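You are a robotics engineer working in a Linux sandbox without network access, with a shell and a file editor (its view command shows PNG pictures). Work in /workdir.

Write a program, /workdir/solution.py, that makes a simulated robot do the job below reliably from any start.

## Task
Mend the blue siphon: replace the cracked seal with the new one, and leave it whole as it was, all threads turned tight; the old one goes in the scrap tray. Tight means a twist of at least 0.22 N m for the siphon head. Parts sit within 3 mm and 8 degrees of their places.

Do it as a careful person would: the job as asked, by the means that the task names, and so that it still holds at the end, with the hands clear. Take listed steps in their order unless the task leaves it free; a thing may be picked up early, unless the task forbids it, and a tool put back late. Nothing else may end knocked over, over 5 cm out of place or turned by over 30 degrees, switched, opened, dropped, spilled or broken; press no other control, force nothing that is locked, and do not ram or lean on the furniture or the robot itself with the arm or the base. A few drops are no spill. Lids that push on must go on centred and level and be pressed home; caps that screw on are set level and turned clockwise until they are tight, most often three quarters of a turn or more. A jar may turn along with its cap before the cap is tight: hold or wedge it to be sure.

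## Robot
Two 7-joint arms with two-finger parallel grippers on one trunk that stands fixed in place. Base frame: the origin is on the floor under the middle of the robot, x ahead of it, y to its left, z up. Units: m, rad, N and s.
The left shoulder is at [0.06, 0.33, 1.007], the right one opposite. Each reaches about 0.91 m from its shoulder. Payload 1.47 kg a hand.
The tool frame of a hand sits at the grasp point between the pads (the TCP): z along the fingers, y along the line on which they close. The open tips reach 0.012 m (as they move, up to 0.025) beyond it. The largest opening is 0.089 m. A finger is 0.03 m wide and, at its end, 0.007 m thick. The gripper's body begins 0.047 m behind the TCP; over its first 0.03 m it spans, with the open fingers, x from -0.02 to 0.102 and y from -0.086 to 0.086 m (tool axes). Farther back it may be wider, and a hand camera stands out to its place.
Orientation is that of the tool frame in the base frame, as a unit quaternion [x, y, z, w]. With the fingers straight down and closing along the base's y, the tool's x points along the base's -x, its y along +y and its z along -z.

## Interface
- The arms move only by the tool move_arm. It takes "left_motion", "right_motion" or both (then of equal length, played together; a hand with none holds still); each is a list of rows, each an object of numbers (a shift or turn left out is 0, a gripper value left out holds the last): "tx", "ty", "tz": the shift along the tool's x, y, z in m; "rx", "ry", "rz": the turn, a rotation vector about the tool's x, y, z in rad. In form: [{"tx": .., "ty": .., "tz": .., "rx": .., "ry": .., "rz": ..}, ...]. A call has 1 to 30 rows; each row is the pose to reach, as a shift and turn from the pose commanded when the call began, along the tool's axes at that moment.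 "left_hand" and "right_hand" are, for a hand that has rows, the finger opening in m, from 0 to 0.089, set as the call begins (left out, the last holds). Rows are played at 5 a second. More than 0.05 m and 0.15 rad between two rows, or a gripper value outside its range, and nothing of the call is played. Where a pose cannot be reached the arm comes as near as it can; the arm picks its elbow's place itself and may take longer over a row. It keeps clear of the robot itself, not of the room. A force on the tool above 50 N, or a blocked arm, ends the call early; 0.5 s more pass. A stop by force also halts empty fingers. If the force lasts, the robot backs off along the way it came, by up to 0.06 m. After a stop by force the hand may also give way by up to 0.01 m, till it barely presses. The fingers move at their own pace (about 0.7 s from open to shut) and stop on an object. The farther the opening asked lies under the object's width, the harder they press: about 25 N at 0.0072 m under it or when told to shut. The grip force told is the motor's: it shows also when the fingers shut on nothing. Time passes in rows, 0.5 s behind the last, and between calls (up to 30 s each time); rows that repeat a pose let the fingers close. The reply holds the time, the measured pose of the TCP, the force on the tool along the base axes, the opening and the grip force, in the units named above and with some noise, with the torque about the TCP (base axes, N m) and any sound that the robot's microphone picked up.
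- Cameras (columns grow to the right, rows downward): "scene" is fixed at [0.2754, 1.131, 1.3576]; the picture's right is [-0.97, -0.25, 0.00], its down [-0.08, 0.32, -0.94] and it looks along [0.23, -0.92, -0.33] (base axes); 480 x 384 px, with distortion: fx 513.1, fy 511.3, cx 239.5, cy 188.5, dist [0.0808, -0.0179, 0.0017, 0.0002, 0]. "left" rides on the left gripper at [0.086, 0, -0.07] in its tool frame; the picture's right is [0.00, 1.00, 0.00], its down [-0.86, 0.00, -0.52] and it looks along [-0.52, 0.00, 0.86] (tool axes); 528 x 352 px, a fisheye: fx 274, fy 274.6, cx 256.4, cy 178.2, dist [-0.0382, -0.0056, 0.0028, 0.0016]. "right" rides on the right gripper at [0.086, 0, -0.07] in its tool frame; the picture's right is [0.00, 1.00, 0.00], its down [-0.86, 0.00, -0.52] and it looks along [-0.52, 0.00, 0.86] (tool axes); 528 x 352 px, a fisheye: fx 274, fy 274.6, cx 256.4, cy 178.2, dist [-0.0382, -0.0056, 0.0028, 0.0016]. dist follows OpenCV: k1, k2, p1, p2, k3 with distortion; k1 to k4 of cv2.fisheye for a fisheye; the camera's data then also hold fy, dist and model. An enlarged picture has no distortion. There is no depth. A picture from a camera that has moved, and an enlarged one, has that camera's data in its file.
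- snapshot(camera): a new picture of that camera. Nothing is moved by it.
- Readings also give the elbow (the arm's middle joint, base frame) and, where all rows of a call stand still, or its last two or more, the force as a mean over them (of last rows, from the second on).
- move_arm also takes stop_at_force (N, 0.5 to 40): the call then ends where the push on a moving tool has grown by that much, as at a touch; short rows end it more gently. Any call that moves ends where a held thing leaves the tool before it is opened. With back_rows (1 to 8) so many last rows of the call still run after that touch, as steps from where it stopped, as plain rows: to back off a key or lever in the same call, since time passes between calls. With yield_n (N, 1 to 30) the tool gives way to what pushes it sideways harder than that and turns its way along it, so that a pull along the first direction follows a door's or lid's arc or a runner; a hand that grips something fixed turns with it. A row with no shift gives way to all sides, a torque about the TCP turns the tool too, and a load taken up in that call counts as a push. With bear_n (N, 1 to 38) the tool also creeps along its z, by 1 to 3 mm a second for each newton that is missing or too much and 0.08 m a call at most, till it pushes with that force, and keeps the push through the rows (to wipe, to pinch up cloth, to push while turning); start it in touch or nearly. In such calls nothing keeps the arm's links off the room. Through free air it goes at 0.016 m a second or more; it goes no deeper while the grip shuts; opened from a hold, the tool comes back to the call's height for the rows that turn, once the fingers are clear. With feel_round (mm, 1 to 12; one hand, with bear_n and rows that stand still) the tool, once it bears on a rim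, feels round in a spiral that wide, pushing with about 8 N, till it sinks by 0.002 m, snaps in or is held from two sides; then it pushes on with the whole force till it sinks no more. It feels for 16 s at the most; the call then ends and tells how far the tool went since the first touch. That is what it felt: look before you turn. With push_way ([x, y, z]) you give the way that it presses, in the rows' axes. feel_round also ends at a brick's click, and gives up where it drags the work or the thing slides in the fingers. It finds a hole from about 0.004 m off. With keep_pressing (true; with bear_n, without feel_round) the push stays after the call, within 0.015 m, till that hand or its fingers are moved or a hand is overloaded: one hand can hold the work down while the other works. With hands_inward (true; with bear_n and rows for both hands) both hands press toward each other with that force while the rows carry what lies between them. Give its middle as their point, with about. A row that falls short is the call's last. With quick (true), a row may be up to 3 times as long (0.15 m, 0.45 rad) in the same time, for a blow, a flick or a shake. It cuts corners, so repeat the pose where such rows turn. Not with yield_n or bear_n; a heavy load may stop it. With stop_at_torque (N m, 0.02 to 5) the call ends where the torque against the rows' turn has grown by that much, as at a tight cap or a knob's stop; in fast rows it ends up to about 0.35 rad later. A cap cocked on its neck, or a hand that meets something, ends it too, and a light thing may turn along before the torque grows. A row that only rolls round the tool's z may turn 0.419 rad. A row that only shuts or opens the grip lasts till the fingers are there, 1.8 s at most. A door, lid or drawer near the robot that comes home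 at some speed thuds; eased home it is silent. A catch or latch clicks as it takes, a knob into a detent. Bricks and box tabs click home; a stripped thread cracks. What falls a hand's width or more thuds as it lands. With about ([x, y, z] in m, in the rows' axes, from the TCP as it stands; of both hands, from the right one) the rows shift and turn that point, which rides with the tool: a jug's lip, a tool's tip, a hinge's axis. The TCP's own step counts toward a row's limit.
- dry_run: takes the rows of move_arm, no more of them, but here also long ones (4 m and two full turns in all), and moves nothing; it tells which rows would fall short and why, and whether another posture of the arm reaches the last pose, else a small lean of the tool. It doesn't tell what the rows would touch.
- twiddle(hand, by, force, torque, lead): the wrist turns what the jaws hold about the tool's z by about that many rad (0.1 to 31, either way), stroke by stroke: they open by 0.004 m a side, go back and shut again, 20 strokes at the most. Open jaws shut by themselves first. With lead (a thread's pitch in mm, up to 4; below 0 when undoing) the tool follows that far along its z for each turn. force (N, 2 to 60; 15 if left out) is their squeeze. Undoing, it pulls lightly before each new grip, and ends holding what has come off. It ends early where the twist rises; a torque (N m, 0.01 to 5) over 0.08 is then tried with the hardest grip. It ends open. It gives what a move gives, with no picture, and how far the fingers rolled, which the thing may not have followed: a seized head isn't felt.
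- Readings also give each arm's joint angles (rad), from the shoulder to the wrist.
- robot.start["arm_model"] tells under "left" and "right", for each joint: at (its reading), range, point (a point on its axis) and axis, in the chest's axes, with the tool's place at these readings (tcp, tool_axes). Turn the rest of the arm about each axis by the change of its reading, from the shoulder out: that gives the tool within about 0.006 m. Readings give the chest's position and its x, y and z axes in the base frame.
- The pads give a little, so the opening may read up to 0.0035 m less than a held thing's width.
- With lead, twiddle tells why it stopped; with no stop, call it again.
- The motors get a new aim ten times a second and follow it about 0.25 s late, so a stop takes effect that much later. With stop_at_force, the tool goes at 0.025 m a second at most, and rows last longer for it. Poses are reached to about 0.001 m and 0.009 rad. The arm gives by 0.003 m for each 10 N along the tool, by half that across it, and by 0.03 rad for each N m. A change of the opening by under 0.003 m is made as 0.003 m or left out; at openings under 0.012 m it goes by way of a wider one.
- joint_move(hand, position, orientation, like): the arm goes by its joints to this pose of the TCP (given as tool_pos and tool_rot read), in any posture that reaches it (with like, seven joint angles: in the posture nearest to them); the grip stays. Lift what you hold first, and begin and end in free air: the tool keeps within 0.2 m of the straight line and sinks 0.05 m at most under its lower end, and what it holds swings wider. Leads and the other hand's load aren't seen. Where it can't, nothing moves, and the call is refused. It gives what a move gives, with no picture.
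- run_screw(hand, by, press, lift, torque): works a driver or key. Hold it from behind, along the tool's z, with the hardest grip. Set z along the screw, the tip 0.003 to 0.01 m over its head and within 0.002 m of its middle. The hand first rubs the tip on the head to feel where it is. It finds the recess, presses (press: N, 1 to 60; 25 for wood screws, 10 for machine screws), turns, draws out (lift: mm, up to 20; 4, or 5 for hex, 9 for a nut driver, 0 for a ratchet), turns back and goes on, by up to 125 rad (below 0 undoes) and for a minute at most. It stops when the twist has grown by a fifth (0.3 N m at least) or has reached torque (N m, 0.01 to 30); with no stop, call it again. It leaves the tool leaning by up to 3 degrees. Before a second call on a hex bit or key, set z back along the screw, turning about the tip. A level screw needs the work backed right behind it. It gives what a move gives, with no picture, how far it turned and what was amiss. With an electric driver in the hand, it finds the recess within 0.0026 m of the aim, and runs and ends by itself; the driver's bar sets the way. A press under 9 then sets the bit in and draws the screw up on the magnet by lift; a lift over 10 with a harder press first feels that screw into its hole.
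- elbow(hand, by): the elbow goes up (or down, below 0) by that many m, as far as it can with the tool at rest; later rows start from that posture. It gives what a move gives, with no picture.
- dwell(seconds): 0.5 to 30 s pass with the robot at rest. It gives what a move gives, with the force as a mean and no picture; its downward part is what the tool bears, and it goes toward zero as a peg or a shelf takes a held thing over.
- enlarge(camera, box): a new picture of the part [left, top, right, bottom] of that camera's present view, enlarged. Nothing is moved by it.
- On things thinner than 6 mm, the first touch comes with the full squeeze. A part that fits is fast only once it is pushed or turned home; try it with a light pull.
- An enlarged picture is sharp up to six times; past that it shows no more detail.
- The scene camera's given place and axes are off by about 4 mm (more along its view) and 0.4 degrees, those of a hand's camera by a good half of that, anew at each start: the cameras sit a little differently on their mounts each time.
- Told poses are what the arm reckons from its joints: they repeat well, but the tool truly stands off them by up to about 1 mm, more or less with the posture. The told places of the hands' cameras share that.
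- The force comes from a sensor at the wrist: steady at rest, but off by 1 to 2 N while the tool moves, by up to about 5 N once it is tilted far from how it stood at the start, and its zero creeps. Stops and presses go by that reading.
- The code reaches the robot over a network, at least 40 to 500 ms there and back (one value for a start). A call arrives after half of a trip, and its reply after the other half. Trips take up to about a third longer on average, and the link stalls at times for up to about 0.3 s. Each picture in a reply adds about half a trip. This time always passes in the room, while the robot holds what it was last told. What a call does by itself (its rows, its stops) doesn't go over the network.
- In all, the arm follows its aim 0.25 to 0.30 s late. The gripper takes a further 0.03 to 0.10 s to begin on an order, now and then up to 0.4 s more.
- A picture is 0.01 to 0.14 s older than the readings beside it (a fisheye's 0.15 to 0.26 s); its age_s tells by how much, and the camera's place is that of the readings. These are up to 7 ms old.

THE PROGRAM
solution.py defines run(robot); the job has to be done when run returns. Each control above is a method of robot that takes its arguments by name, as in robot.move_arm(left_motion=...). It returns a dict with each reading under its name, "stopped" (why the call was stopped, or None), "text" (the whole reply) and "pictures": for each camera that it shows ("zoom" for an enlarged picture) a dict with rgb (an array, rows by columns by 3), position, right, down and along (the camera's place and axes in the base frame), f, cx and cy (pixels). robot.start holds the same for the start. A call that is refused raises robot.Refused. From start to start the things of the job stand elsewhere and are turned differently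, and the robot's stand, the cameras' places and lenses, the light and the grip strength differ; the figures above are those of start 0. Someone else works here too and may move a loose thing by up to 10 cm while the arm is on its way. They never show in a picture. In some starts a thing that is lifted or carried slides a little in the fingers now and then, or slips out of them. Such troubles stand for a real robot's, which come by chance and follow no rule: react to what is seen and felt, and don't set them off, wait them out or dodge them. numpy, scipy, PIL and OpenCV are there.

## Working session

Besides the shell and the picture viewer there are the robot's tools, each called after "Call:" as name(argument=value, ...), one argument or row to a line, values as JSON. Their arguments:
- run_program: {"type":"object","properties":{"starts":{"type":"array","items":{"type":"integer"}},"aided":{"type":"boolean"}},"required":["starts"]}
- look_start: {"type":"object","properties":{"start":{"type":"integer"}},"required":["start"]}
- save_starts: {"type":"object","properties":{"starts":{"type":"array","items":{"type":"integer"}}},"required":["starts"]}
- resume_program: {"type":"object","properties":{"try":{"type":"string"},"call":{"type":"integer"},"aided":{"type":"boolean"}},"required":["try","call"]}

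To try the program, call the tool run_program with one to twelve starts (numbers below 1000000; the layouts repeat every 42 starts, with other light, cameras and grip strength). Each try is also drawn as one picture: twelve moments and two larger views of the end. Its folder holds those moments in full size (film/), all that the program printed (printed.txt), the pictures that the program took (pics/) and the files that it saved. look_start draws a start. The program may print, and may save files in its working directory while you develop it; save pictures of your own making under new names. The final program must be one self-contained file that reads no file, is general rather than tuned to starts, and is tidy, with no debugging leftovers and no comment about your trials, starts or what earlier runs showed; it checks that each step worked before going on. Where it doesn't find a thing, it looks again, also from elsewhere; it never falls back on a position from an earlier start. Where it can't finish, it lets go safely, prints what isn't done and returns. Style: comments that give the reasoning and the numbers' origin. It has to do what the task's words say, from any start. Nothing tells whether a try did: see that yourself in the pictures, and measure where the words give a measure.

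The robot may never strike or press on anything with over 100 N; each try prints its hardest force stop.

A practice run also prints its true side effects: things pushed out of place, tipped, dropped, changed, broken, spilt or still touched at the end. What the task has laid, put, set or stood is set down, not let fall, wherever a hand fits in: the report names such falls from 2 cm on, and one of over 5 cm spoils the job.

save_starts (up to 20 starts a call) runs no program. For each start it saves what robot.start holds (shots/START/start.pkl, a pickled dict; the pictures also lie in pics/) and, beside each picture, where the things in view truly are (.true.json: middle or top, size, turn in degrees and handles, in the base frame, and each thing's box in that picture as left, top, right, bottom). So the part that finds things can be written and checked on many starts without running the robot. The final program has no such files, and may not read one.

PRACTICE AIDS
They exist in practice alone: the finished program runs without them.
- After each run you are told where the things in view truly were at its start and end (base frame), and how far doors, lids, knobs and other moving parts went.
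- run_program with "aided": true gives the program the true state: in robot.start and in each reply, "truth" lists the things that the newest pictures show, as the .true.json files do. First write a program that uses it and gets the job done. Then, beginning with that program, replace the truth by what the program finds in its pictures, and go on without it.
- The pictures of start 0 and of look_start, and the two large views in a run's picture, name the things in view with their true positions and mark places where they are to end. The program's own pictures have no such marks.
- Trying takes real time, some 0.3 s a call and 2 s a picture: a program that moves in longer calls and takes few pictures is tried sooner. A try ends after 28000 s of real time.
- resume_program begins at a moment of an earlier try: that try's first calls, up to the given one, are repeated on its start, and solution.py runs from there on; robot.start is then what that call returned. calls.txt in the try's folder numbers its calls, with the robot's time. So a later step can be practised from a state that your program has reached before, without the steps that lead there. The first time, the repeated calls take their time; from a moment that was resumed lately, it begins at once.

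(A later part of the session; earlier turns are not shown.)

```bash
cd /workdir && cat src/p1_base.py src/p2_view.py
```

```text
"""Mend the blue siphon: swap its cracked seal for the new one.

The head is unscrewed and set aside, the brass valve that stands in the seal is set aside, the cracked seal
goes into the scrap tray, and the siphon is put together again as its instruction board shows: seal (stem
down), valve, head. One hand holds the flask's neck while the other turns the head.

Lengths are in m, angles in rad, places in the base frame unless a comment says otherwise.
"""
from collections import namedtuple
from contextlib import suppress
from dataclasses import dataclass, replace
from itertools import product

import cv2
import numpy as np
from scipy.spatial.transform import Rotation

DEG = np.pi / 180
UP = np.array([0.0, 0.0, 1.0])


class Unfinished(Exception):
    """The job can't be taken any further; the message says why."""


class Dropped(Exception):
    """A part has slipped out of the fingers."""


def wrap(angle):
    return (angle + np.pi) % (2 * np.pi) - np.pi


def heading(angle):
    return np.array([np.cos(angle), np.sin(angle)])


def bearing(vector):
    return np.arctan2(vector[1], vector[0])


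def yaw_of(axes):
    """The turn about the vertical of a frame whose y axis is about level."""
    return np.arctan2(-axes[0, 1], axes[1, 1])


def at(xy, z):
    """Points with these ground coordinates at height z."""
    xy = np.asarray(xy, float)[..., :2]
    xy, z = np.broadcast_arrays(xy, np.asarray(z, float)[..., None])
    return np.concatenate([xy, z[..., :1]], axis=-1)


def apart(a, b):
    return float(np.hypot(a[0] - b[0], a[1] - b[1]))


# ---------------------------------------------------------------------------------------------------------
# The things. Their sizes are measured on enlarged pictures of them; their places are always looked up.
# ---------------------------------------------------------------------------------------------------------
TABLE = 0.74                      # height of the table top
LINER = TABLE + 0.004             # and of the floors of the dish and the tray
FLASK_RADIUS = 0.042
NECK_GRIP = TABLE + 0.145         # the neck is bare from 0.126 to 0.163 up, and a finger is 0.03 wide
NECK_WIDTH = 0.042
PITCH = 0.003                     # of the head's thread
THREAD = 1074 * DEG               # from where the thread starts to where the head is tight
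STIFFNESS = 0.0135 / DEG          # N m: how the twist rises as the head comes to bear on the seal
TIGHT = 0.31                      # N m: the 0.22 asked, the thread's own drag of 0.04, and 0.05 for the sensor
LOOSE = PITCH * THREAD / (2 * np.pi)        # so it stands this much higher on the thread's start
# Twelve times in a turn, the seal snags in the neck: there a jog can make it spring up and throw the valve
# off. One such turn is where it lies square to the flask, so it is set in midway between two of them.
SNAG = 30 * DEG


def turned(*profile):
    """The corners of a round piece, from pairs of radius and height in mm."""
    circle = heading(np.arange(0, 360, 7.5) * DEG).T
    return np.concatenate([at(radius * circle, height) for radius, height in profile]) / 1000


def bar(width, *profile):
    """The corners of a flat piece, from its side view in mm."""
    return np.array([(x, side * width / 2, z) for x, z in profile for side in (-1, 1)]) / 1000


def pipe(radius, *ends):
    """The corners of a straight pipe with round ends, from the side view of its middle line in mm."""
    ball = turned(*(radius * heading(np.arange(-60, 61, 30) * DEG).T))[::3]
    return np.concatenate([ball + np.array([x, 0, z]) / 1000 for x, z in ends])


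@dataclass(eq=False)
class Thing:
    """Heights count from the thing's foot, except seat. The head's x axis points along its spout."""
    name: str
    shape: dict             # convex pieces, listed under the tone that sets them off from their surroundings
    radius: float
    top: float              # height of the edge by which it is located
    face: dict = None       # what shows clearly of it from above, where that isn't its whole shape
    yaws: tuple = (0,)      # the turns (degrees) at which it looks different
    rests: tuple = ()       # how it can rest besides upright: a lean, and a roll about its own axis (degrees)
    seat: float = 0.0       # height of its foot when it is home in the flask
    catch: float = 0.0      # it stops more than this short of its seat when it lands on the edge there
    band: float = 0.0       # the height at which it is gripped
    width: float = 0.0      # what the opening reads on it, lightly gripped
    gape: float = 0.0       # the opening on the way down

    def corners(self):
        return np.concatenate([piece for pieces in self.shape.values() for piece in pieces] + [np.zeros((1, 3))])

    # What it means when the thing stops so far short of its seat. It may have slid down in the fingers by 0.005.
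    def is_home(self, short):
        return -0.005 < short <= self.catch

    def is_on_edge(self, short):
        return self.catch < short < self.catch + 0.007


LEVER = [bar(13.6, (1.7, 70.4), (-51.3, 63.9), (-51, 59.5), (3.5, 65.3)),
         bar(13.6, (-51.3, 63.9), (-56.8, 53.9), (-55.5, 51.6), (-51, 59.5))]
DOME = turned((24.3, 20), (24.3, 49), (23.4, 54), (22.3, 58), (19.5, 61), (10, 65))
COLLAR = turned((23.5, 1.2), (25.8, 3.5), (25.8, 20.5))
SPOUT = [pipe(5.2, (20, 52.2), (44.3, 52.2)), pipe(5.2, (46, 51.2), (53, 36.4))]
# The rests with leans up to 30 degrees are askew on the flask; the others are the flat sides of a part's hull.
HEAD = Thing("head", {"red": LEVER, "grey": [DOME, COLLAR, *SPOUT]}, face={"red": LEVER, "grey": [DOME]},
             radius=0.026, top=0.052, yaws=range(0, 360, 10),
             rests=(*product((15, 30), (0, 180)), (60, 180), *product((93,), (-108, -73, 73, 108)),
                    *product((142,), (-100, -57, 57, 100)), (162, 0), (173, 180)),
             seat=TABLE + 0.163, catch=0.005, band=0.0235, width=0.0488, gape=0.076)
VALVE = Thing("valve", {"yellow": [turned((5.2, 0), (5.9, 2), (5.9, 6)), turned((10.2, 6), (10.2, 17.9), (4, 19.6)),
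                                   turned((4, 19), (4, 25))]}, face={"yellow": [turned((10.35, 17), (10.35, 17.8))]},
              radius=0.0105, top=0.018, rests=((20, 0), (53, 0), (90, 0), (133, 0)),
              seat=TABLE + 0.183, catch=0.0035, band=0.012, width=0.0208, gape=0.044)
NEW_SEAL = Thing("new seal", {"red": [turned((10.5, 0), (10.5, 7)), turned((16.8, 7), (16.8, 17.5))]},
                 radius=0.017, top=0.018, rests=((20, 0), (47, 0), (90, 0), (160, 0)),
                 seat=TABLE + 0.171, catch=0.005, band=0.012, width=0.0315, gape=0.052)
OLD_SEAL = replace(NEW_SEAL, name="cracked seal", shape={"dark": NEW_SEAL.shape["red"]})
# The neck is located by the black hole in the floor of its bore, which is sharper than its chamfered rim.
NECK = Thing("flask", {"bright": [turned((19.55, 14.5), (19.55, 15))]}, radius=0.02, top=0.0058,
             face={"dark": [turned((3.9, 5.7), (3.9, 5.8))]}, seat=HEAD.seat)
TRAY = Thing("scrap tray", {"yellow": [bar(100, (-50, 27), (-50, 28), (50, 28), (50, 27))]},
             radius=0.071, top=0.028, yaws=range(0, 90, 5))
MENDED = [NECK, NEW_SEAL, VALVE, HEAD]          # from the bottom up


class Lie(namedtuple("Lie", "foot axes")):
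    """How a thing lies: the place of its foot, and its axes."""

    def place(self, points):
        return self.foot + np.asarray(points) @ self.axes.T

    def shifted(self, by):
        return Lie(self.foot + by, self.axes)

    @property
    def upright(self):
        return self.axes[2, 2] > np.cos(8 * DEG)


def resting(thing, xy, floor, yaw=0.0, lean=0.0, roll=0.0):
    """The lie that leans toward yaw, with the gripped band over xy and the lowest corner on the floor."""
    axes = Rotation.from_euler("zyz", [roll, lean, yaw]).as_matrix()
    return Lie(at(xy[:2] - thing.band * axes[:2, 2], floor - (thing.corners() @ axes[2]).min()), axes)


def all_round(thing, xy, floor, lean, roll):
    """The lies in one of the thing's rests, in all directions."""
    return [resting(thing, xy, floor, yaw * DEG, lean * DEG, roll * DEG) for yaw in range(0, 360, 12)]


def fallen(lie):
    """Whether the head leans by more than it can while it sits askew on the flask."""
    return lie.axes[2, 2] < np.cos(45 * DEG)


def middle(thing, lie):
    return lie.place(thing.band * UP)


def floor_of(thing, lie):
    return lie.place(thing.corners())[:, 2].min()


# ---------------------------------------------------------------------------------------------------------
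# Pictures
# ---------------------------------------------------------------------------------------------------------
# Hue range (degrees) and saturation range of each paint. Sun and shade change a paint's brightness tenfold
# but these only a little, so brightness is left out.
PAINTS = {
    "red": (-20, 21, 0.60, 1.0),
    "yellow": (33, 57, 0.60, 1.0),
    "flask": (198, 234, 0.66, 1.0),
    "table": (183, 226, 0.20, 0.66),
}


def paint_mask(rgb, paint):
    hue, saturation, value = cv2.split(cv2.cvtColor(rgb.astype(np.float32) / 255, cv2.COLOR_RGB2HSV))
    low, high, pale, deep = PAINTS[paint]
    # Below 4 % of full brightness the grain decides the hue.
    return ((hue - low) % 360 <= high - low) & (saturation >= pale) & (saturation <= deep) & (value > 0.04)


class View:
    """A picture with its camera. shift corrects the camera's told place."""

    def __init__(self, picture, shift=(0.0, 0.0, 0.0)):
        self.picture = picture
        self.rgb = np.asarray(picture["rgb"])
        self.position = np.array(picture["position"], float) + shift
        u, _, vt = np.linalg.svd(np.array([picture["right"], picture["down"], picture["along"]], float).T)
        self.axes = u @ vt

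    def project(self, points):
        """Pixels of points; those behind the camera come out far outside the picture."""
        x, y, z = np.moveaxis((np.asarray(points, float) - self.position) @ self.axes, -1, 0)
        model, k = self.picture.get("model"), self.picture.get("dist")
        if model == "fisheye":
            r = np.hypot(x, y) + 1e-12
            t = np.arctan2(r, z)
            scale = t * (1 + k[0] * t**2 + k[1] * t**4 + k[2] * t**6 + k[3] * t**8) / r
            u, v, valid = x * scale, y * scale, t < 1.0          # the lens goes black beyond 1 rad
        else:
            valid = z > 0.5 * np.hypot(x, y)
            u, v = x / np.where(valid, z, 1), y / np.where(valid, z, 1)
            if model == "radial":
                r2 = u * u + v * v
                gain = 1 + k[0] * r2 + k[1] * r2**2 + k[4] * r2**3
                u, v = (u * gain + 2 * k[2] * u * v + k[3] * (r2 + 2 * u * u),
                        v * gain + k[2] * (r2 + 2 * v * v) + 2 * k[3] * u * v)
        f = self.picture["f"]
        pixels = np.stack([f * u + self.picture["cx"], self.picture.get("fy", f) * v + self.picture["cy"]], -1)
        return np.where(valid[..., None], pixels, -1e3)

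    def sees(self, points):
        pixels = self.project(points)
        return ((pixels >= 0) & (pixels <= np.array(self.rgb.shape[1::-1]) - 1)).all(-1)

    def sample(self, points, image=None):
        """Values of the picture, or of an image made from it, at a 2-d array of points; 0 where unseen."""
        image = self.rgb if image is None else image
        pixels = self.project(points).astype(np.float32)
        return cv2.remap(image.astype(np.float32), pixels[..., 0], pixels[..., 1], cv2.INTER_LINEAR)

    def share(self, paint, points):
        return self.sample(points, paint_mask(self.rgb, paint))


def square(centre, half, cell):
    """Ground coordinates of a square of cells: x grows along the first index, y along the second."""
    steps = np.arange(-half, half + cell / 2, cell)
    return np.stack(np.meshgrid(centre[0] + steps, centre[1] + steps, indexing="ij"), -1)


def ring_mean(image, inner, outer, cell):
    """For each cell, the image's mean between two distances from it."""
    distance = np.linalg.norm(square((0, 0), np.ceil(outer / cell) * cell, cell), axis=-1)
    kernel = ((distance >= inner) & (distance <= outer)).astype(np.float32)
    return cv2.filter2D(image.astype(np.float32), -1, kernel / kernel.sum(), borderType=cv2.BORDER_CONSTANT)


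def peak(score, cells):
    index = np.unravel_index(np.argmax(score), score.shape)
    return cells[index], float(score[index])


# ---------------------------------------------------------------------------------------------------------
# Finding things from afar. Each view is laid onto level planes; a thing lies where the views agree.
# ---------------------------------------------------------------------------------------------------------
CELL = 0.004
FIELD = square((0.58, 0.0), 0.42, CELL)         # all of the table that the arms can reach


def spot_flask(views):
    """The flask's axis: deep blue fills its body in every view, and ends at its sides."""
    score = np.zeros(FIELD.shape[:2])
    for view in views:
        blue = paint_mask(view.rgb, "flask")
        away = FIELD - view.position[:2]
        across = away[..., ::-1] * [-1, 1] / (np.linalg.norm(away, axis=-1, keepdims=True) + 1e-9)
        weights = {-0.055: -0.5, -0.03: 1, 0.0: 1, 0.03: 1, 0.055: -0.5}
        heights = (0.03, 0.05, 0.07, 0.09)
        seen = sum(weight * view.sample(at(FIELD + offset * across, TABLE + z), blue)
                   for offset, weight in weights.items() for z in heights) / (3 * len(heights))
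        # The root favours a place that all views support over one that a single view fills.
        score += np.sqrt(np.clip(seen, 0, 1))
    place, best = peak(cv2.GaussianBlur(score, (0, 0), 1.5), FIELD)
    return place if best > 1.15 else None


def bare_table(views, flask):
    """Cells that show the table's paint in a view that isn't looking at them through the flask."""
    votes = np.zeros(FIELD.shape[:2])
    for view in views:
        hidden = np.zeros(votes.shape, bool)
        for z in np.arange(0.0, 0.14, 0.02):
            crossing = FIELD + (view.position[:2] - FIELD) * z / (view.position[2] - TABLE)
            hidden |= np.linalg.norm(crossing - flask, axis=-1) < FLASK_RADIUS + 0.008
        votes += (view.share("table", at(FIELD, TABLE)) > 0.5) & ~hidden
    bare = cv2.morphologyEx((votes > 0).astype(np.uint8), cv2.MORPH_OPEN, np.ones((3, 3), np.uint8))
    labels = cv2.connectedComponents(bare, connectivity=4)[1]
    around = labels[(np.linalg.norm(FIELD - flask, axis=-1) < 0.15) & (bare > 0)]
    return labels == np.bincount(around).argmax() if around.size else bare > 0


def spot_board(bare):
    """The x of the instruction board's foot: behind it, only narrow strips of the table show."""
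    widths = bare.sum(axis=1)
    rows = np.flatnonzero(widths > 0.4 * widths.max())
    return FIELD[rows[-1], 0, 0] - 0.02          # the board may stand askew by that much


def spot_tray(views, bare):
    """The middle of the yellow tray, which is 0.1 wide and 0.028 high."""
    yellow = [view.share("yellow", at(FIELD, TABLE + 0.014)) for view in views]
    agreed = np.minimum(sum(yellow), 2) / 2
    score = ring_mean(agreed, 0, 0.05, CELL) - ring_mean(agreed, 0.07, 0.085, CELL)
    place, best = peak(score * (ring_mean(bare, 0.07, 0.1, CELL) > 0.2), FIELD)
    return place if best > 0.4 else None


def spot_new_seal(views, bare):
    """A red ring at table level, seen twice. The board's red drawings have no table around them."""
    scores = []
    for view in views:
        red = view.share("red", at(FIELD, TABLE + 0.016))
        scores.append(np.clip(ring_mean(red, 0, 0.017, CELL) - 2 * ring_mean(red, 0.028, 0.04, CELL), 0, 1))
    second = np.sort(scores, axis=0)[-2]
    place, best = peak(second * (ring_mean(bare, 0.05, 0.1, CELL) > 0.2), FIELD)
    return place if best > 0.3 else None


def dish_yaw(views, dish):
    """The turn of the square dish, to about a degree: four times the slope's bearing is the same on all sides."""
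    ground = square(dish, 0.07, 0.001)
    distance = np.linalg.norm(ground - dish, axis=-1)
    rim = (distance > 0.034) & (distance < 0.058)
    total = 0
    for view in views:
        dx, dy = np.gradient(cv2.GaussianBlur(view.share("table", at(ground, TABLE + 0.008)), (0, 0), 2))
        total += np.sum(((dx**2 + dy**2) * np.exp(4j * np.arctan2(dy, dx)))[rim])
    return np.angle(total) / 4
```

```bash
cd /workdir && cat src/p3_fine.py src/p4_arm.py
```

```text
# ---------------------------------------------------------------------------------------------------------
# Measuring things from close by: a model's outline is laid onto the edges in the picture.
# ---------------------------------------------------------------------------------------------------------
# A tone is the least of some weighted sums of log red, log green, log blue and 1. Logarithms make it the same
# in sun and shade; the weights make the step from the surroundings to the thing about 1 or more.
TONES = {"red": [(2, -2, 0, 0)], "yellow": [(0, 2, -2, 0), (-3, 3, 0, 2.4)], "grey": [(3, 0, -3, 0)],
         "dark": [(0, 0, -2, 0), (-2, 0, 0, 1), (3, 0, -3, 2.25)], "bright": [(2, 0, 0, 0)]}
# Steel on the blue table makes such a step too. So an edge counts only where the tone inside it reaches this
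# much: half of what the part's own paint has at its palest.
PALEST = {"red": 0.5, "yellow": 0.6, "dark": 1.0, "grey": -np.inf, "bright": -np.inf}

# The ways a fit may move its model: each row is a shift and a turn, in the base frame.
SLIDE, RISE, SPIN = np.eye(6)[:2], np.eye(6)[2:3], np.eye(6)[5:]


class Patch:
    """The tones that a view shows around a point, laid on the level plane through that point."""

    def __init__(self, view, tones, centre, half, cell):
        self.eye, self.level, self.cell = view.position, centre[2], cell
        grid = square(centre, half, cell).transpose(1, 0, 2)
        self.corner = grid[0, 0]
        blur = max(0.5 * cell * view.picture["f"] / np.linalg.norm(centre - self.eye), 0.8)
        # 4 % of full brightness is added so that the grain in dark places doesn't count.
        logs = cv2.GaussianBlur(np.log(view.rgb.astype(np.float32) / 255 + 0.04), (0, 0), blur)
        logs = np.where(view.sees(at(grid, self.level))[..., None], view.sample(at(grid, self.level), logs), np.nan)
        self.images = {tone: np.min([logs @ np.float32(form[:3]) + form[3] for form in TONES[tone]], axis=0)
                       for tone in tones}

    def flat(self, points):
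        rays = points - self.eye
        return (self.eye[:2] + rays[..., :2] / rays[..., 2:] * (self.level - self.eye[2]) - self.corner) / self.cell

    def outline(self, pieces, lie, spacing):
        """Points on the pieces' common outline, their outward directions in the patch, and their weights.

        Lower edges weigh less: seen at a glancing angle, the wall above them mirrors what lies around it.
        """
        solids = [lie.place(piece) for piece in pieces]
        flats = [self.flat(solid).astype(np.float32) for solid in solids]
        hulls = [cv2.convexHull(flat, returnPoints=False)[:, 0] for flat in flats]
        found = []
        for solid, flat, hull in zip(solids, flats, hulls):
            ring = np.r_[hull, hull[0]]
            sides = np.diff(flat[ring], axis=0)
            marks = np.r_[0, np.cumsum(np.linalg.norm(sides, axis=1))]
            along = np.arange(spacing / 2 / self.cell, marks[-1], spacing / self.cell)
            side = sides[np.searchsorted(marks, along) - 1]
            normals = side[:, ::-1] * [1, -1] / np.linalg.norm(side, axis=1, keepdims=True)
            points = np.stack([np.interp(along, marks, values) for values in solid[ring].T], axis=1)
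            weights = np.where(points[:, 2] > solid[:, 2].mean() - 0.005, 1.0, 0.25)
            free = [all(cv2.pointPolygonTest(f[h], tuple(pixel), False) < 0 for f, h in zip(flats, hulls))
                    for pixel in self.flat(points) + normals * 0.0005 / self.cell]
            found.append((points[free], normals[free], weights[free]))
        return map(np.concatenate, zip(*found))


def extent(shape, lie):
    """The middle of a shape as it lies, and its radius about that."""
    points = lie.place(np.concatenate([piece for pieces in shape.values() for piece in pieces]))
    centre = (points.min(axis=0) + points.max(axis=0)) / 2
    return centre, np.linalg.norm(points - centre, axis=1).max()


def match(view, shape, lies, reach, count=1):
    """Shift each lie over level ground, by up to reach, to where most of its outline is on edges.

    Returns pairs of that share and the lie, the best first; for each lie, count such places.
    """
    cell, band = 0.001, 2           # the tone is compared 2 mm inside and outside the outline
    centre, size = extent(shape, lies[0])
    patch = Patch(view, shape, centre, reach + 3 * size + 0.04, cell)
    n = round(reach / cell)
    shifts = square((0, 0), n * cell, cell).transpose(1, 0, 2)
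    results = []
    for lie in lies:
        score, total = np.zeros(shifts.shape[:2], np.float32), 0.0
        for tone, pieces in shape.items():
            points, normals, weights = patch.outline(pieces, lie, 0.002)
            pairs = patch.flat(points)[:, None] + np.array([[-band], [band]]) * normals[:, None]
            for pair, weight in zip(np.rint(pairs).astype(int), weights):
                inner, outer = (patch.images[tone][v - n:v + n + 1, u - n:u + n + 1] for u, v in pair)
                score += weight * np.fmin(np.fmax(inner - outer, 0), 1) * (inner > PALEST[tone])
            total += weights.sum()
        score = cv2.GaussianBlur(score / total, (0, 0), 1.0)
        # What lies above the patch's plane is nearer to the camera, so it moves by less.
        scale = (patch.eye[2] - points[:, 2].mean()) / (patch.eye[2] - patch.level)
        for _ in range(count):
            shift, best = peak(score, shifts)
            results.append((best, lie.shifted(at(shift * scale, 0.0))))
            score[np.linalg.norm(shifts - shift, axis=-1) < 2 * size] = 0
    return sorted(results, key=lambda result: -result[0])


def settle(view, shape, lie, *freedoms):
    """Draw the outline onto the nearest edges.

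    Returns the share of the outline that ends within 0.4 mm of an edge, and the lie.
    """
    cell, freedoms = 0.0002, np.concatenate(freedoms)
    centre, size = extent(shape, lie)
    patch = Patch(view, shape, centre, 1.3 * size + 0.012, cell)
    for reach in (0.003, 0.002, 0.001, 0.001):
        pivot = extent(shape, lie)[0]
        offsets = np.arange(-round(reach / cell) - 1, round(reach / cell) + 2)
        found = []
        for tone, pieces in shape.items():
            points, normals, weights = patch.outline(pieces, lie, 0.0006)
            pixels = patch.flat(points)
            probes = (pixels[:, None] + offsets[:, None] * normals[:, None]).astype(np.float32)
            profile = cv2.remap(patch.images[tone], probes[..., 0], probes[..., 1], cv2.INTER_LINEAR,
                                borderMode=cv2.BORDER_REPLICATE)
            fall = np.fmax(profile[:, :-2] - profile[:, 2:], 0) * (profile > PALEST[tone]).any(axis=1)[:, None]
            fall *= np.abs(np.arange(fall.shape[1]) - fall.argmax(axis=1)[:, None]) <= 2
            steps = fall.sum(axis=1) / 2
            misses = cell * (fall @ offsets[1:-1]) / (2 * steps + 1e-9)
            speeds = freedoms[:, None, :3] + np.cross(freedoms[:, None, 3:], points - pivot)
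            slopes = ((patch.flat(points + 1e-5 * speeds) - pixels) * normals).sum(axis=-1).T * cell / 1e-5
            found.append((slopes, misses, np.minimum(steps, 1), weights))
        slopes, misses, steps, weights = map(np.concatenate, zip(*found))
        amounts = np.zeros(len(freedoms))
        for spread in np.geomspace(reach, 0.0002, 8):        # edges of other things count less and less
            trust = np.sqrt(weights * steps / (1 + ((misses - slopes @ amounts) / spread)**2))
            amounts = np.linalg.lstsq(slopes * trust[:, None], misses * trust, rcond=1e-4)[0]
        shift, turn = np.split(amounts @ freedoms, 2)
        if np.linalg.norm(shift) > 0.015 or np.linalg.norm(turn) > 0.6:      # there is no such thing here
            return 0.0, lie
        turn = Rotation.from_rotvec(turn).as_matrix()
        lie = Lie(pivot + turn @ (lie.foot - pivot) + shift, turn @ lie.axes)
    return np.average((np.abs(misses - slopes @ amounts) < 0.0004) & (steps > 0.25), weights=weights), lie


def right_end_up(view, lie):
    """The seal's lie, turned over if the picture shows its other end: the outline is the same from both.

    Where the stem points to the camera, the shading steps by 9 % or more nearly all round its edge; on the
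    flat face it steps by 3 % at most.
    """
    sight = view.position - lie.foot
    facing = sight @ lie.axes[:, 2] / np.linalg.norm(sight)
    if abs(facing) < 0.7:           # from the side, the stem stands out of the outline
        return lie
    over = Lie(lie.place(0.0245 * UP), lie.axes * [-1, 1, -1])         # with its flange in the same place
    face_on, stem_on = (lie, over) if facing > 0 else (over, lie)
    rings = np.arange(0.009, 0.0121, 0.00025)[:, None, None] * heading(np.arange(0, 360, 5) * DEG).T
    shade = view.sample(stem_on.place(at(rings, 0.0)),
                        cv2.GaussianBlur(np.log(view.rgb.mean(axis=-1) / 255 + 0.04), (0, 0), 1.0))
    steps = np.abs(shade[4:] - shade[:-4]).max(axis=0)
    return stem_on if np.percentile(steps, 25) > 0.055 else face_on


def recognise(view, thing, guess, reach):
    """How the thing lies, if it is within reach of the guess, else None. Its height comes from its size."""
    xy, floor, face = middle(thing, guess), floor_of(thing, guess), thing.face or thing.shape
    freedoms = [SLIDE] + [SPIN] * (len(thing.yaws) > 1)
    # No picture tells the turn of a round part, so it keeps that of the guess.
    lies = [resting(thing, xy, floor, yaw_of(guess.axes) + yaw * DEG) for yaw in thing.yaws]
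    score, rough = match(view, face, lies, reach)[0]
    share, lie = settle(view, face, rough, *freedoms)
    if thing.rests:         # with its height free, an outline may also swell onto the edge of what lies under it
        free_share, free = settle(view, face, rough, *freedoms, RISE)
        if free_share > share - 0.05 and abs(free.foot[2] - floor) < 0.015:
            share, lie = free_share, free
    fits = [(share if score > 0.4 else 0.0, lie)]
    # Nine tenths of a round part's outline lie on edges, but only seven tenths of the head's, which is partly
    # grey on grey. With a quarter less, the thing may have tipped.
    if fits[0][0] < (0.55 if thing is HEAD else 0.68):
        for rest in thing.rests:
            for score, lie in match(view, thing.shape, all_round(thing, xy, floor, *rest), reach)[:4]:
                if score > 0.4:
                    # A round part looks the same however it is turned about its own axis.
                    turns = np.c_[np.zeros((3, 3)), lie.axes.T][:3 if thing is HEAD else 2]
                    share, tipped = settle(view, thing.shape, lie, SLIDE, turns)
                    if thing is HEAD and fallen(tipped):        # from the side, its model is a millimetre off
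                        share = match(view, thing.shape, [tipped], 0.002)[0][0] - 0.1
                    if not tipped.upright:
                        fits.append((share - 0.1, tipped))      # it has more ways to fit by chance
    share, lie = max(fits, key=lambda fit: fit[0])
    if share < (0.35 if thing in (HEAD, TRAY) else 0.5):
        return None
    if thing is NEW_SEAL:
        lie = right_end_up(view, lie)
    if thing is not HEAD and not lie.upright:       # a round part: let its x axis lie the way it leans
        axis = lie.axes[:, 2]
        lie = resting(thing, middle(thing, lie), floor, bearing(axis), np.arccos(np.clip(axis[2], -1, 1)))
    return lie


def levelled(view, thing, lie, floor):
    """The lie, moved along the line of sight until it rests on a floor of this height."""
    ray = lie.place(thing.top * UP) - view.position
    return lie.shifted(ray * (floor - floor_of(thing, lie)) / ray[2])


# ---------------------------------------------------------------------------------------------------------
# The arms
# ---------------------------------------------------------------------------------------------------------
# A pose of the TCP. At tilt 0 the fingers point down and the hand's camera looks along the bearing yaw;
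# tilt leans the hand about the line on which the fingers close, so that a round part stays upright in them.
# At tilt -90 degrees the fingers are level and point along yaw, with the camera underneath.
# yaw is not wrapped, because the last joint has only one turn: it says which way round the wrist is wound.
Pose = namedtuple("Pose", "pos yaw tilt")

CAMERA = np.array([0.086, 0.0, -0.07])      # in the tool frame
ARM_SPAN = 0.648                            # shoulder to wrist at full stretch, by robot.start["arm_model"]
WRIST_BACK, WRIST_SIDE = 0.247, 0.076       # the wrist lies so far behind the TCP and beside the tool's axis
ROW_TURN = 0.14                             # the rows' limit is 0.15 rad
FELL_SHORT = "the arm fell short"


def tool_axes(yaw, tilt=0.0):
    c, s = np.cos(yaw), np.sin(yaw)
    return np.array([[-c, -s, 0], [-s, c, 0], [0, 0, -1.0]]) @ Rotation.from_rotvec([0, tilt, 0]).as_matrix()


def raised(pose, by):
    return pose._replace(pos=pose.pos + by * UP)


def between(a, b, share):
    return Pose(*(x + (y - x) * share for x, y in zip(a, b)))


def tip_length(opening):
    """How far the finger tips reach beyond the TCP: they swing on links of 0.055, so 0.012 to 0.025."""
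    return np.sqrt(0.055**2 - (opening / 2 - 0.009)**2) - 0.030


class Arm:
    """One arm, driven by poses in the base frame.

    Rows count from the pose last commanded, which no reply tells. So that pose is reckoned here (aim_pos,
    aim_axes), and drawn toward the measured one after each free move: the next move then makes up for
    what friction and rounding have left over.
    """

    def __init__(self, robot, side):
        self.robot, self.side = robot, side
        self.sign = 1 if side == "left" else -1
        self.shoulder = np.array([0.06, 0.33 * self.sign, 1.007])
        self.read(robot.start)
        self.aim_pos, self.aim_axes = self.pos, self.axes
        self.opening = self.width
        self.pose = Pose(self.pos, self.wound(self.pos, self.measured_yaw(0.0)), 0.0)
        self.load = None            # the part in the fingers
        self.grip = None            # and how it lies in the tool frame
        self.camera_error = None    # tool frame; known once the camera has seen a thing from two sides

    def read(self, reply):
        self.pos = np.array(reply[self.side + "_tool_pos"], float)
        self.axes = Rotation.from_quat(reply[self.side + "_tool_rot"]).as_matrix()
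        self.joints = np.array(reply[self.side + "_joint angles"], float)
        self.twist = reply[self.side + "_ft_torque"][2]               # against a clockwise turn
        self.width = reply[self.side + "_grip_width"]
        self.gripping = reply[self.side + "_gripper_force"] > 2       # empty fingers read under 0.5 N

    def measured_yaw(self, near):
        return near + wrap(yaw_of(self.axes) - near)

    def hold(self, part, lie):
        """Note a part as gripped. The pads have drawn it to the middle between them."""
        grip = Lie(self.axes.T @ (lie.foot - self.pos), self.axes.T @ lie.axes)
        self.load, self.grip = part, grip.shifted([0, -middle(part, grip)[1], 0])

    def carried(self):
        return Lie(self.pos + self.axes @ self.grip.foot, self.axes @ self.grip.axes)

    def balls(self):
        """Balls that cover the hand and its load."""
        return np.vstack([hand_balls(self.opening)] + ([part_balls(self.load, self.grip)] if self.load else []))

    # What the arm can do ---------------------------------------------------------------------------------

    def yaw_range(self, pos, margin=20 * DEG):
        """The last joint stops where the camera comes round between the hand and the shoulder."""
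        middle = bearing(pos - self.shoulder) + self.sign * np.pi
        return middle - np.pi + margin, middle + np.pi - margin

    def wound(self, pos, yaw):
        """The same yaw, as the wrist has to be wound for it."""
        middle = np.mean(self.yaw_range(pos))
        return middle + wrap(yaw - middle)

    def slack(self, pose):
        """How much farther the arm could stretch."""
        along = tool_axes(pose.yaw, pose.tilt)[:, 2]
        way = pose.pos - WRIST_BACK * along - self.shoulder
        lengthwise = way @ along
        return ARM_SPAN - np.hypot(lengthwise, np.linalg.norm(way - lengthwise * along) - WRIST_SIDE)

    def within_reach(self, pose):
        """The pose, drawn in toward the shoulder as far as the arm needs."""
        inward = at(heading(bearing(self.shoulder - pose.pos)), 0.0)
        for _ in range(3):
            pose = pose._replace(pos=pose.pos + inward * max(0.0, 0.006 - self.slack(pose)))
        return pose

    # Moving ----------------------------------------------------------------------------------------------

    def play(self, poses, opening=None, **options):
        """One call of move_arm through these poses. Returns why it stopped early, or None."""
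        rows = [np.r_[self.aim_axes.T @ (pose.pos - self.aim_pos),
                      Rotation.from_matrix(self.aim_axes.T @ tool_axes(pose.yaw, pose.tilt)).as_rotvec()]
                for pose in poses]
        options[self.side + "_motion"] = [dict(zip(("tx", "ty", "tz", "rx", "ry", "rz"), map(float, row)))
                                          for row in rows]
        if opening is not None:
            options[self.side + "_hand"] = self.opening = float(opening)
        reply = self.robot.move_arm(**options)
        self.read(reply)
        first, last = self.pose, poses[-1]
        stopped = reply["stopped"]
        if stopped or np.linalg.norm(self.pos - last.pos) > 0.008:
            yaw = self.measured_yaw((first.yaw + last.yaw) / 2)
            tilt = np.arctan2(self.axes[2, 0], -self.axes[2, 2])
            self.pose, self.aim_pos, self.aim_axes = Pose(self.pos, yaw, tilt), self.pos, self.axes
            stopped = stopped or FELL_SHORT
        else:
            self.pose, self.aim_pos, self.aim_axes = last, last.pos, tool_axes(last.yaw, last.tilt)
        if self.load and ("left the tool" in (stopped or "") or not self.gripping):
            raise Dropped(f"the {self.load.name} has slipped out of the fingers")
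        return stopped

    def go(self, goal, step=0.035, free=True, opening=None, **options):
        """Go straight to a pose. free: nothing pushes on the tool, so its reading shows the aim's error."""
        start = self.pose
        turn = np.hypot(goal.yaw - start.yaw, goal.tilt - start.tilt)
        count = int(np.ceil(max(np.linalg.norm(goal.pos - start.pos) / step, turn / ROW_TURN, 1e-9)))
        poses = [self.within_reach(between(start, goal, i / count)) for i in range(1, count)] + [goal]
        # 20 rows turn by less than half a turn, beyond which a rotation vector is ambiguous.
        size = int(np.ceil(count / np.ceil(count / (20 if turn > 2.8 else 30))))
        for first in range(0, count, size):
            stopped = self.play(poses[first:first + size], opening if first == 0 else None, **options)
            if stopped:
                return stopped
        if free:
            self.aim_pos = self.aim_pos + 0.6 * (self.pos - self.aim_pos)
            error = Rotation.from_matrix(self.axes @ self.aim_axes.T).as_rotvec()
            self.aim_axes = Rotation.from_rotvec(0.4 * error).as_matrix() @ self.aim_axes
        return None

    @property
    def twisted(self):
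        """Joints 1 and 3 drift in opposite ways when the elbow passes over the shoulder. They end at 3.05,
        and in that posture reaching out by 0.15 m takes joint 1 another 0.7 rad on."""
        return abs(self.joints[0]) > 2.3 or abs(self.joints[2]) > 2.9

    def untwist(self):
        """Swing into the plain posture, with shoulder, elbow and wrist in one upright plane. Needs free air."""
        pose = self.pose
        like = [-self.sign * bearing(pose.pos - self.shoulder), 0.4, 0.0, 1.6, 0.0, 1.3,
                self.sign * (pose.yaw - np.mean(self.yaw_range(pose.pos)))]
        turn = Rotation.from_matrix(tool_axes(pose.yaw, pose.tilt))
        self.read(self.robot.joint_move(hand=self.side, position=pose.pos.tolist(),
                                        orientation=turn.as_quat().tolist(), like=np.array(like).tolist()))
        self.aim_pos, self.aim_axes = self.pos, self.axes

    def fingers(self, opening):
        """Set the opening with the arm at rest; the fingers need up to 1.1 s, four rows and the pause after."""
        self.opening = float(opening)
        order = {self.side + "_motion": [dict(tx=0.0)] * 4, self.side + "_hand": self.opening}
        for _ in range(2):          # a jolt may stop the call, and the fingers with it
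            reply = self.robot.move_arm(**order)
            self.read(reply)
            if not reply["stopped"]:
                break
            self.aim_pos, self.aim_axes = self.pos, self.axes

    def feel_round(self, radius, push):
        """Let the tool feel for an opening under its load; it stays wherever that leaves it."""
        self.read(self.robot.move_arm(**{self.side + "_motion": [dict(tx=0.0)] * 3},
                                      feel_round=1000 * radius, bear_n=push))
        self.pose, self.aim_pos, self.aim_axes = self.pose._replace(pos=self.pos), self.pos, self.axes

    # Looking ---------------------------------------------------------------------------------------------

    def camera_shift(self):
        return np.zeros(3) if self.camera_error is None else self.axes @ self.camera_error

    def steady(self):
        """A picture is up to 0.26 s older than its readings, and the arm creeps on for about a second."""
        self.read(self.robot.dwell(seconds=0.8))

    def snapshot(self):
        self.steady()
        return View(self.robot.snapshot(camera=self.side)["pictures"][self.side], self.camera_shift())

    def close_up(self, point, radius):
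        """An enlarged picture of a ball about this point."""
        lens = dict(self.robot.start["pictures"][self.side])
        # The camera looks 31 degrees inward from the fingers' direction.
        mount = np.array([[0, -0.856, -0.517], [1, 0, 0], [0, -0.517, 0.856]])
        lens["position"] = self.pos + self.axes @ CAMERA
        lens["right"], lens["down"], lens["along"] = (self.axes @ mount).T
        view = View(lens)
        if not view.sees(point):
            return self.snapshot()
        half = max(lens["f"] * radius / np.linalg.norm(point - view.position), 40)
        size = np.array(view.rgb.shape[1::-1])
        box = np.r_[np.maximum(view.project(point) - half, 0), np.minimum(view.project(point) + half, size)]
        self.steady()
        reply = self.robot.enlarge(camera=self.side, box=[float(edge) for edge in box])
        return View(reply["pictures"]["zoom"], self.camera_shift())


# ---------------------------------------------------------------------------------------------------------
# Room for the hand
# ---------------------------------------------------------------------------------------------------------
Column = namedtuple("Column", "xy radius bottom top")

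# Balls (x, y, z, radius in the tool frame) that cover the camera with its strut, the body and the wrist.
BODY_BALLS = [(*CAMERA, 0.026), (0.06, 0, -0.105, 0.02), (-0.045, 0, -0.13, 0.028), (0, 0, -0.2, 0.05),
              (0, 0, -0.25, 0.05)] + [(0, y, z, 0.042) for y in (-0.018, 0.018) for z in (-0.1, -0.15)]


def hand_balls(opening, tips=True):
    """Balls that cover the hand; without tips, only what lies behind the fingers."""
    balls = BODY_BALLS + [(0, side * (opening / 2 + 0.022), -0.06, 0.022) for side in (-1, 1)]
    if tips:
        for side in (-1, 1):
            balls.append((0, side * (opening / 2 + 0.012), -0.015, 0.017))
            balls += [(x, side * (opening / 2 + 0.005), tip_length(opening) - 0.008, 0.008) for x in (-0.008, 0.008)]
    return np.array(balls, float)


def part_balls(part, lie):
    """Balls that cover a part. The head's lever and spout stand out by 0.06, on opposite sides."""
    balls = np.array([(0, 0, part.radius, part.radius)])
    if part is HEAD:
        balls = np.array([(0, 0, 0.026, 0.031), (0, 0, 0.045, 0.026)]
                         + [(x, 0, z, 0.018) for x in (-0.045, 0.045) for z in (0.037, 0.062)])
    return np.c_[lie.place(balls[:, :3]), balls[:, 3]]


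def clearance(poses, balls, columns, board):
    """For each pose, the least gap between the balls and the columns or the instruction board."""
    centres = np.array([pose.pos + balls[:, :3] @ tool_axes(pose.yaw, pose.tilt).T for pose in poses])
    # The board's foot runs across the table at x = board; it leans back by more than 25 degrees.
    gaps = (board - centres[..., 0]) * np.cos(25 * DEG) + (centres[..., 2] - TABLE) * np.sin(25 * DEG)
    for column in columns:
        beside = np.linalg.norm(centres[..., :2] - column.xy, axis=-1) - column.radius
        over = np.maximum(centres[..., 2] - column.top, column.bottom - centres[..., 2])
        outside = np.hypot(np.maximum(beside, 0), np.maximum(over, 0))
        gaps = np.minimum(gaps, outside + np.minimum(np.maximum(beside, over), 0))
    return (gaps - balls[:, 3]).min(axis=1)
```

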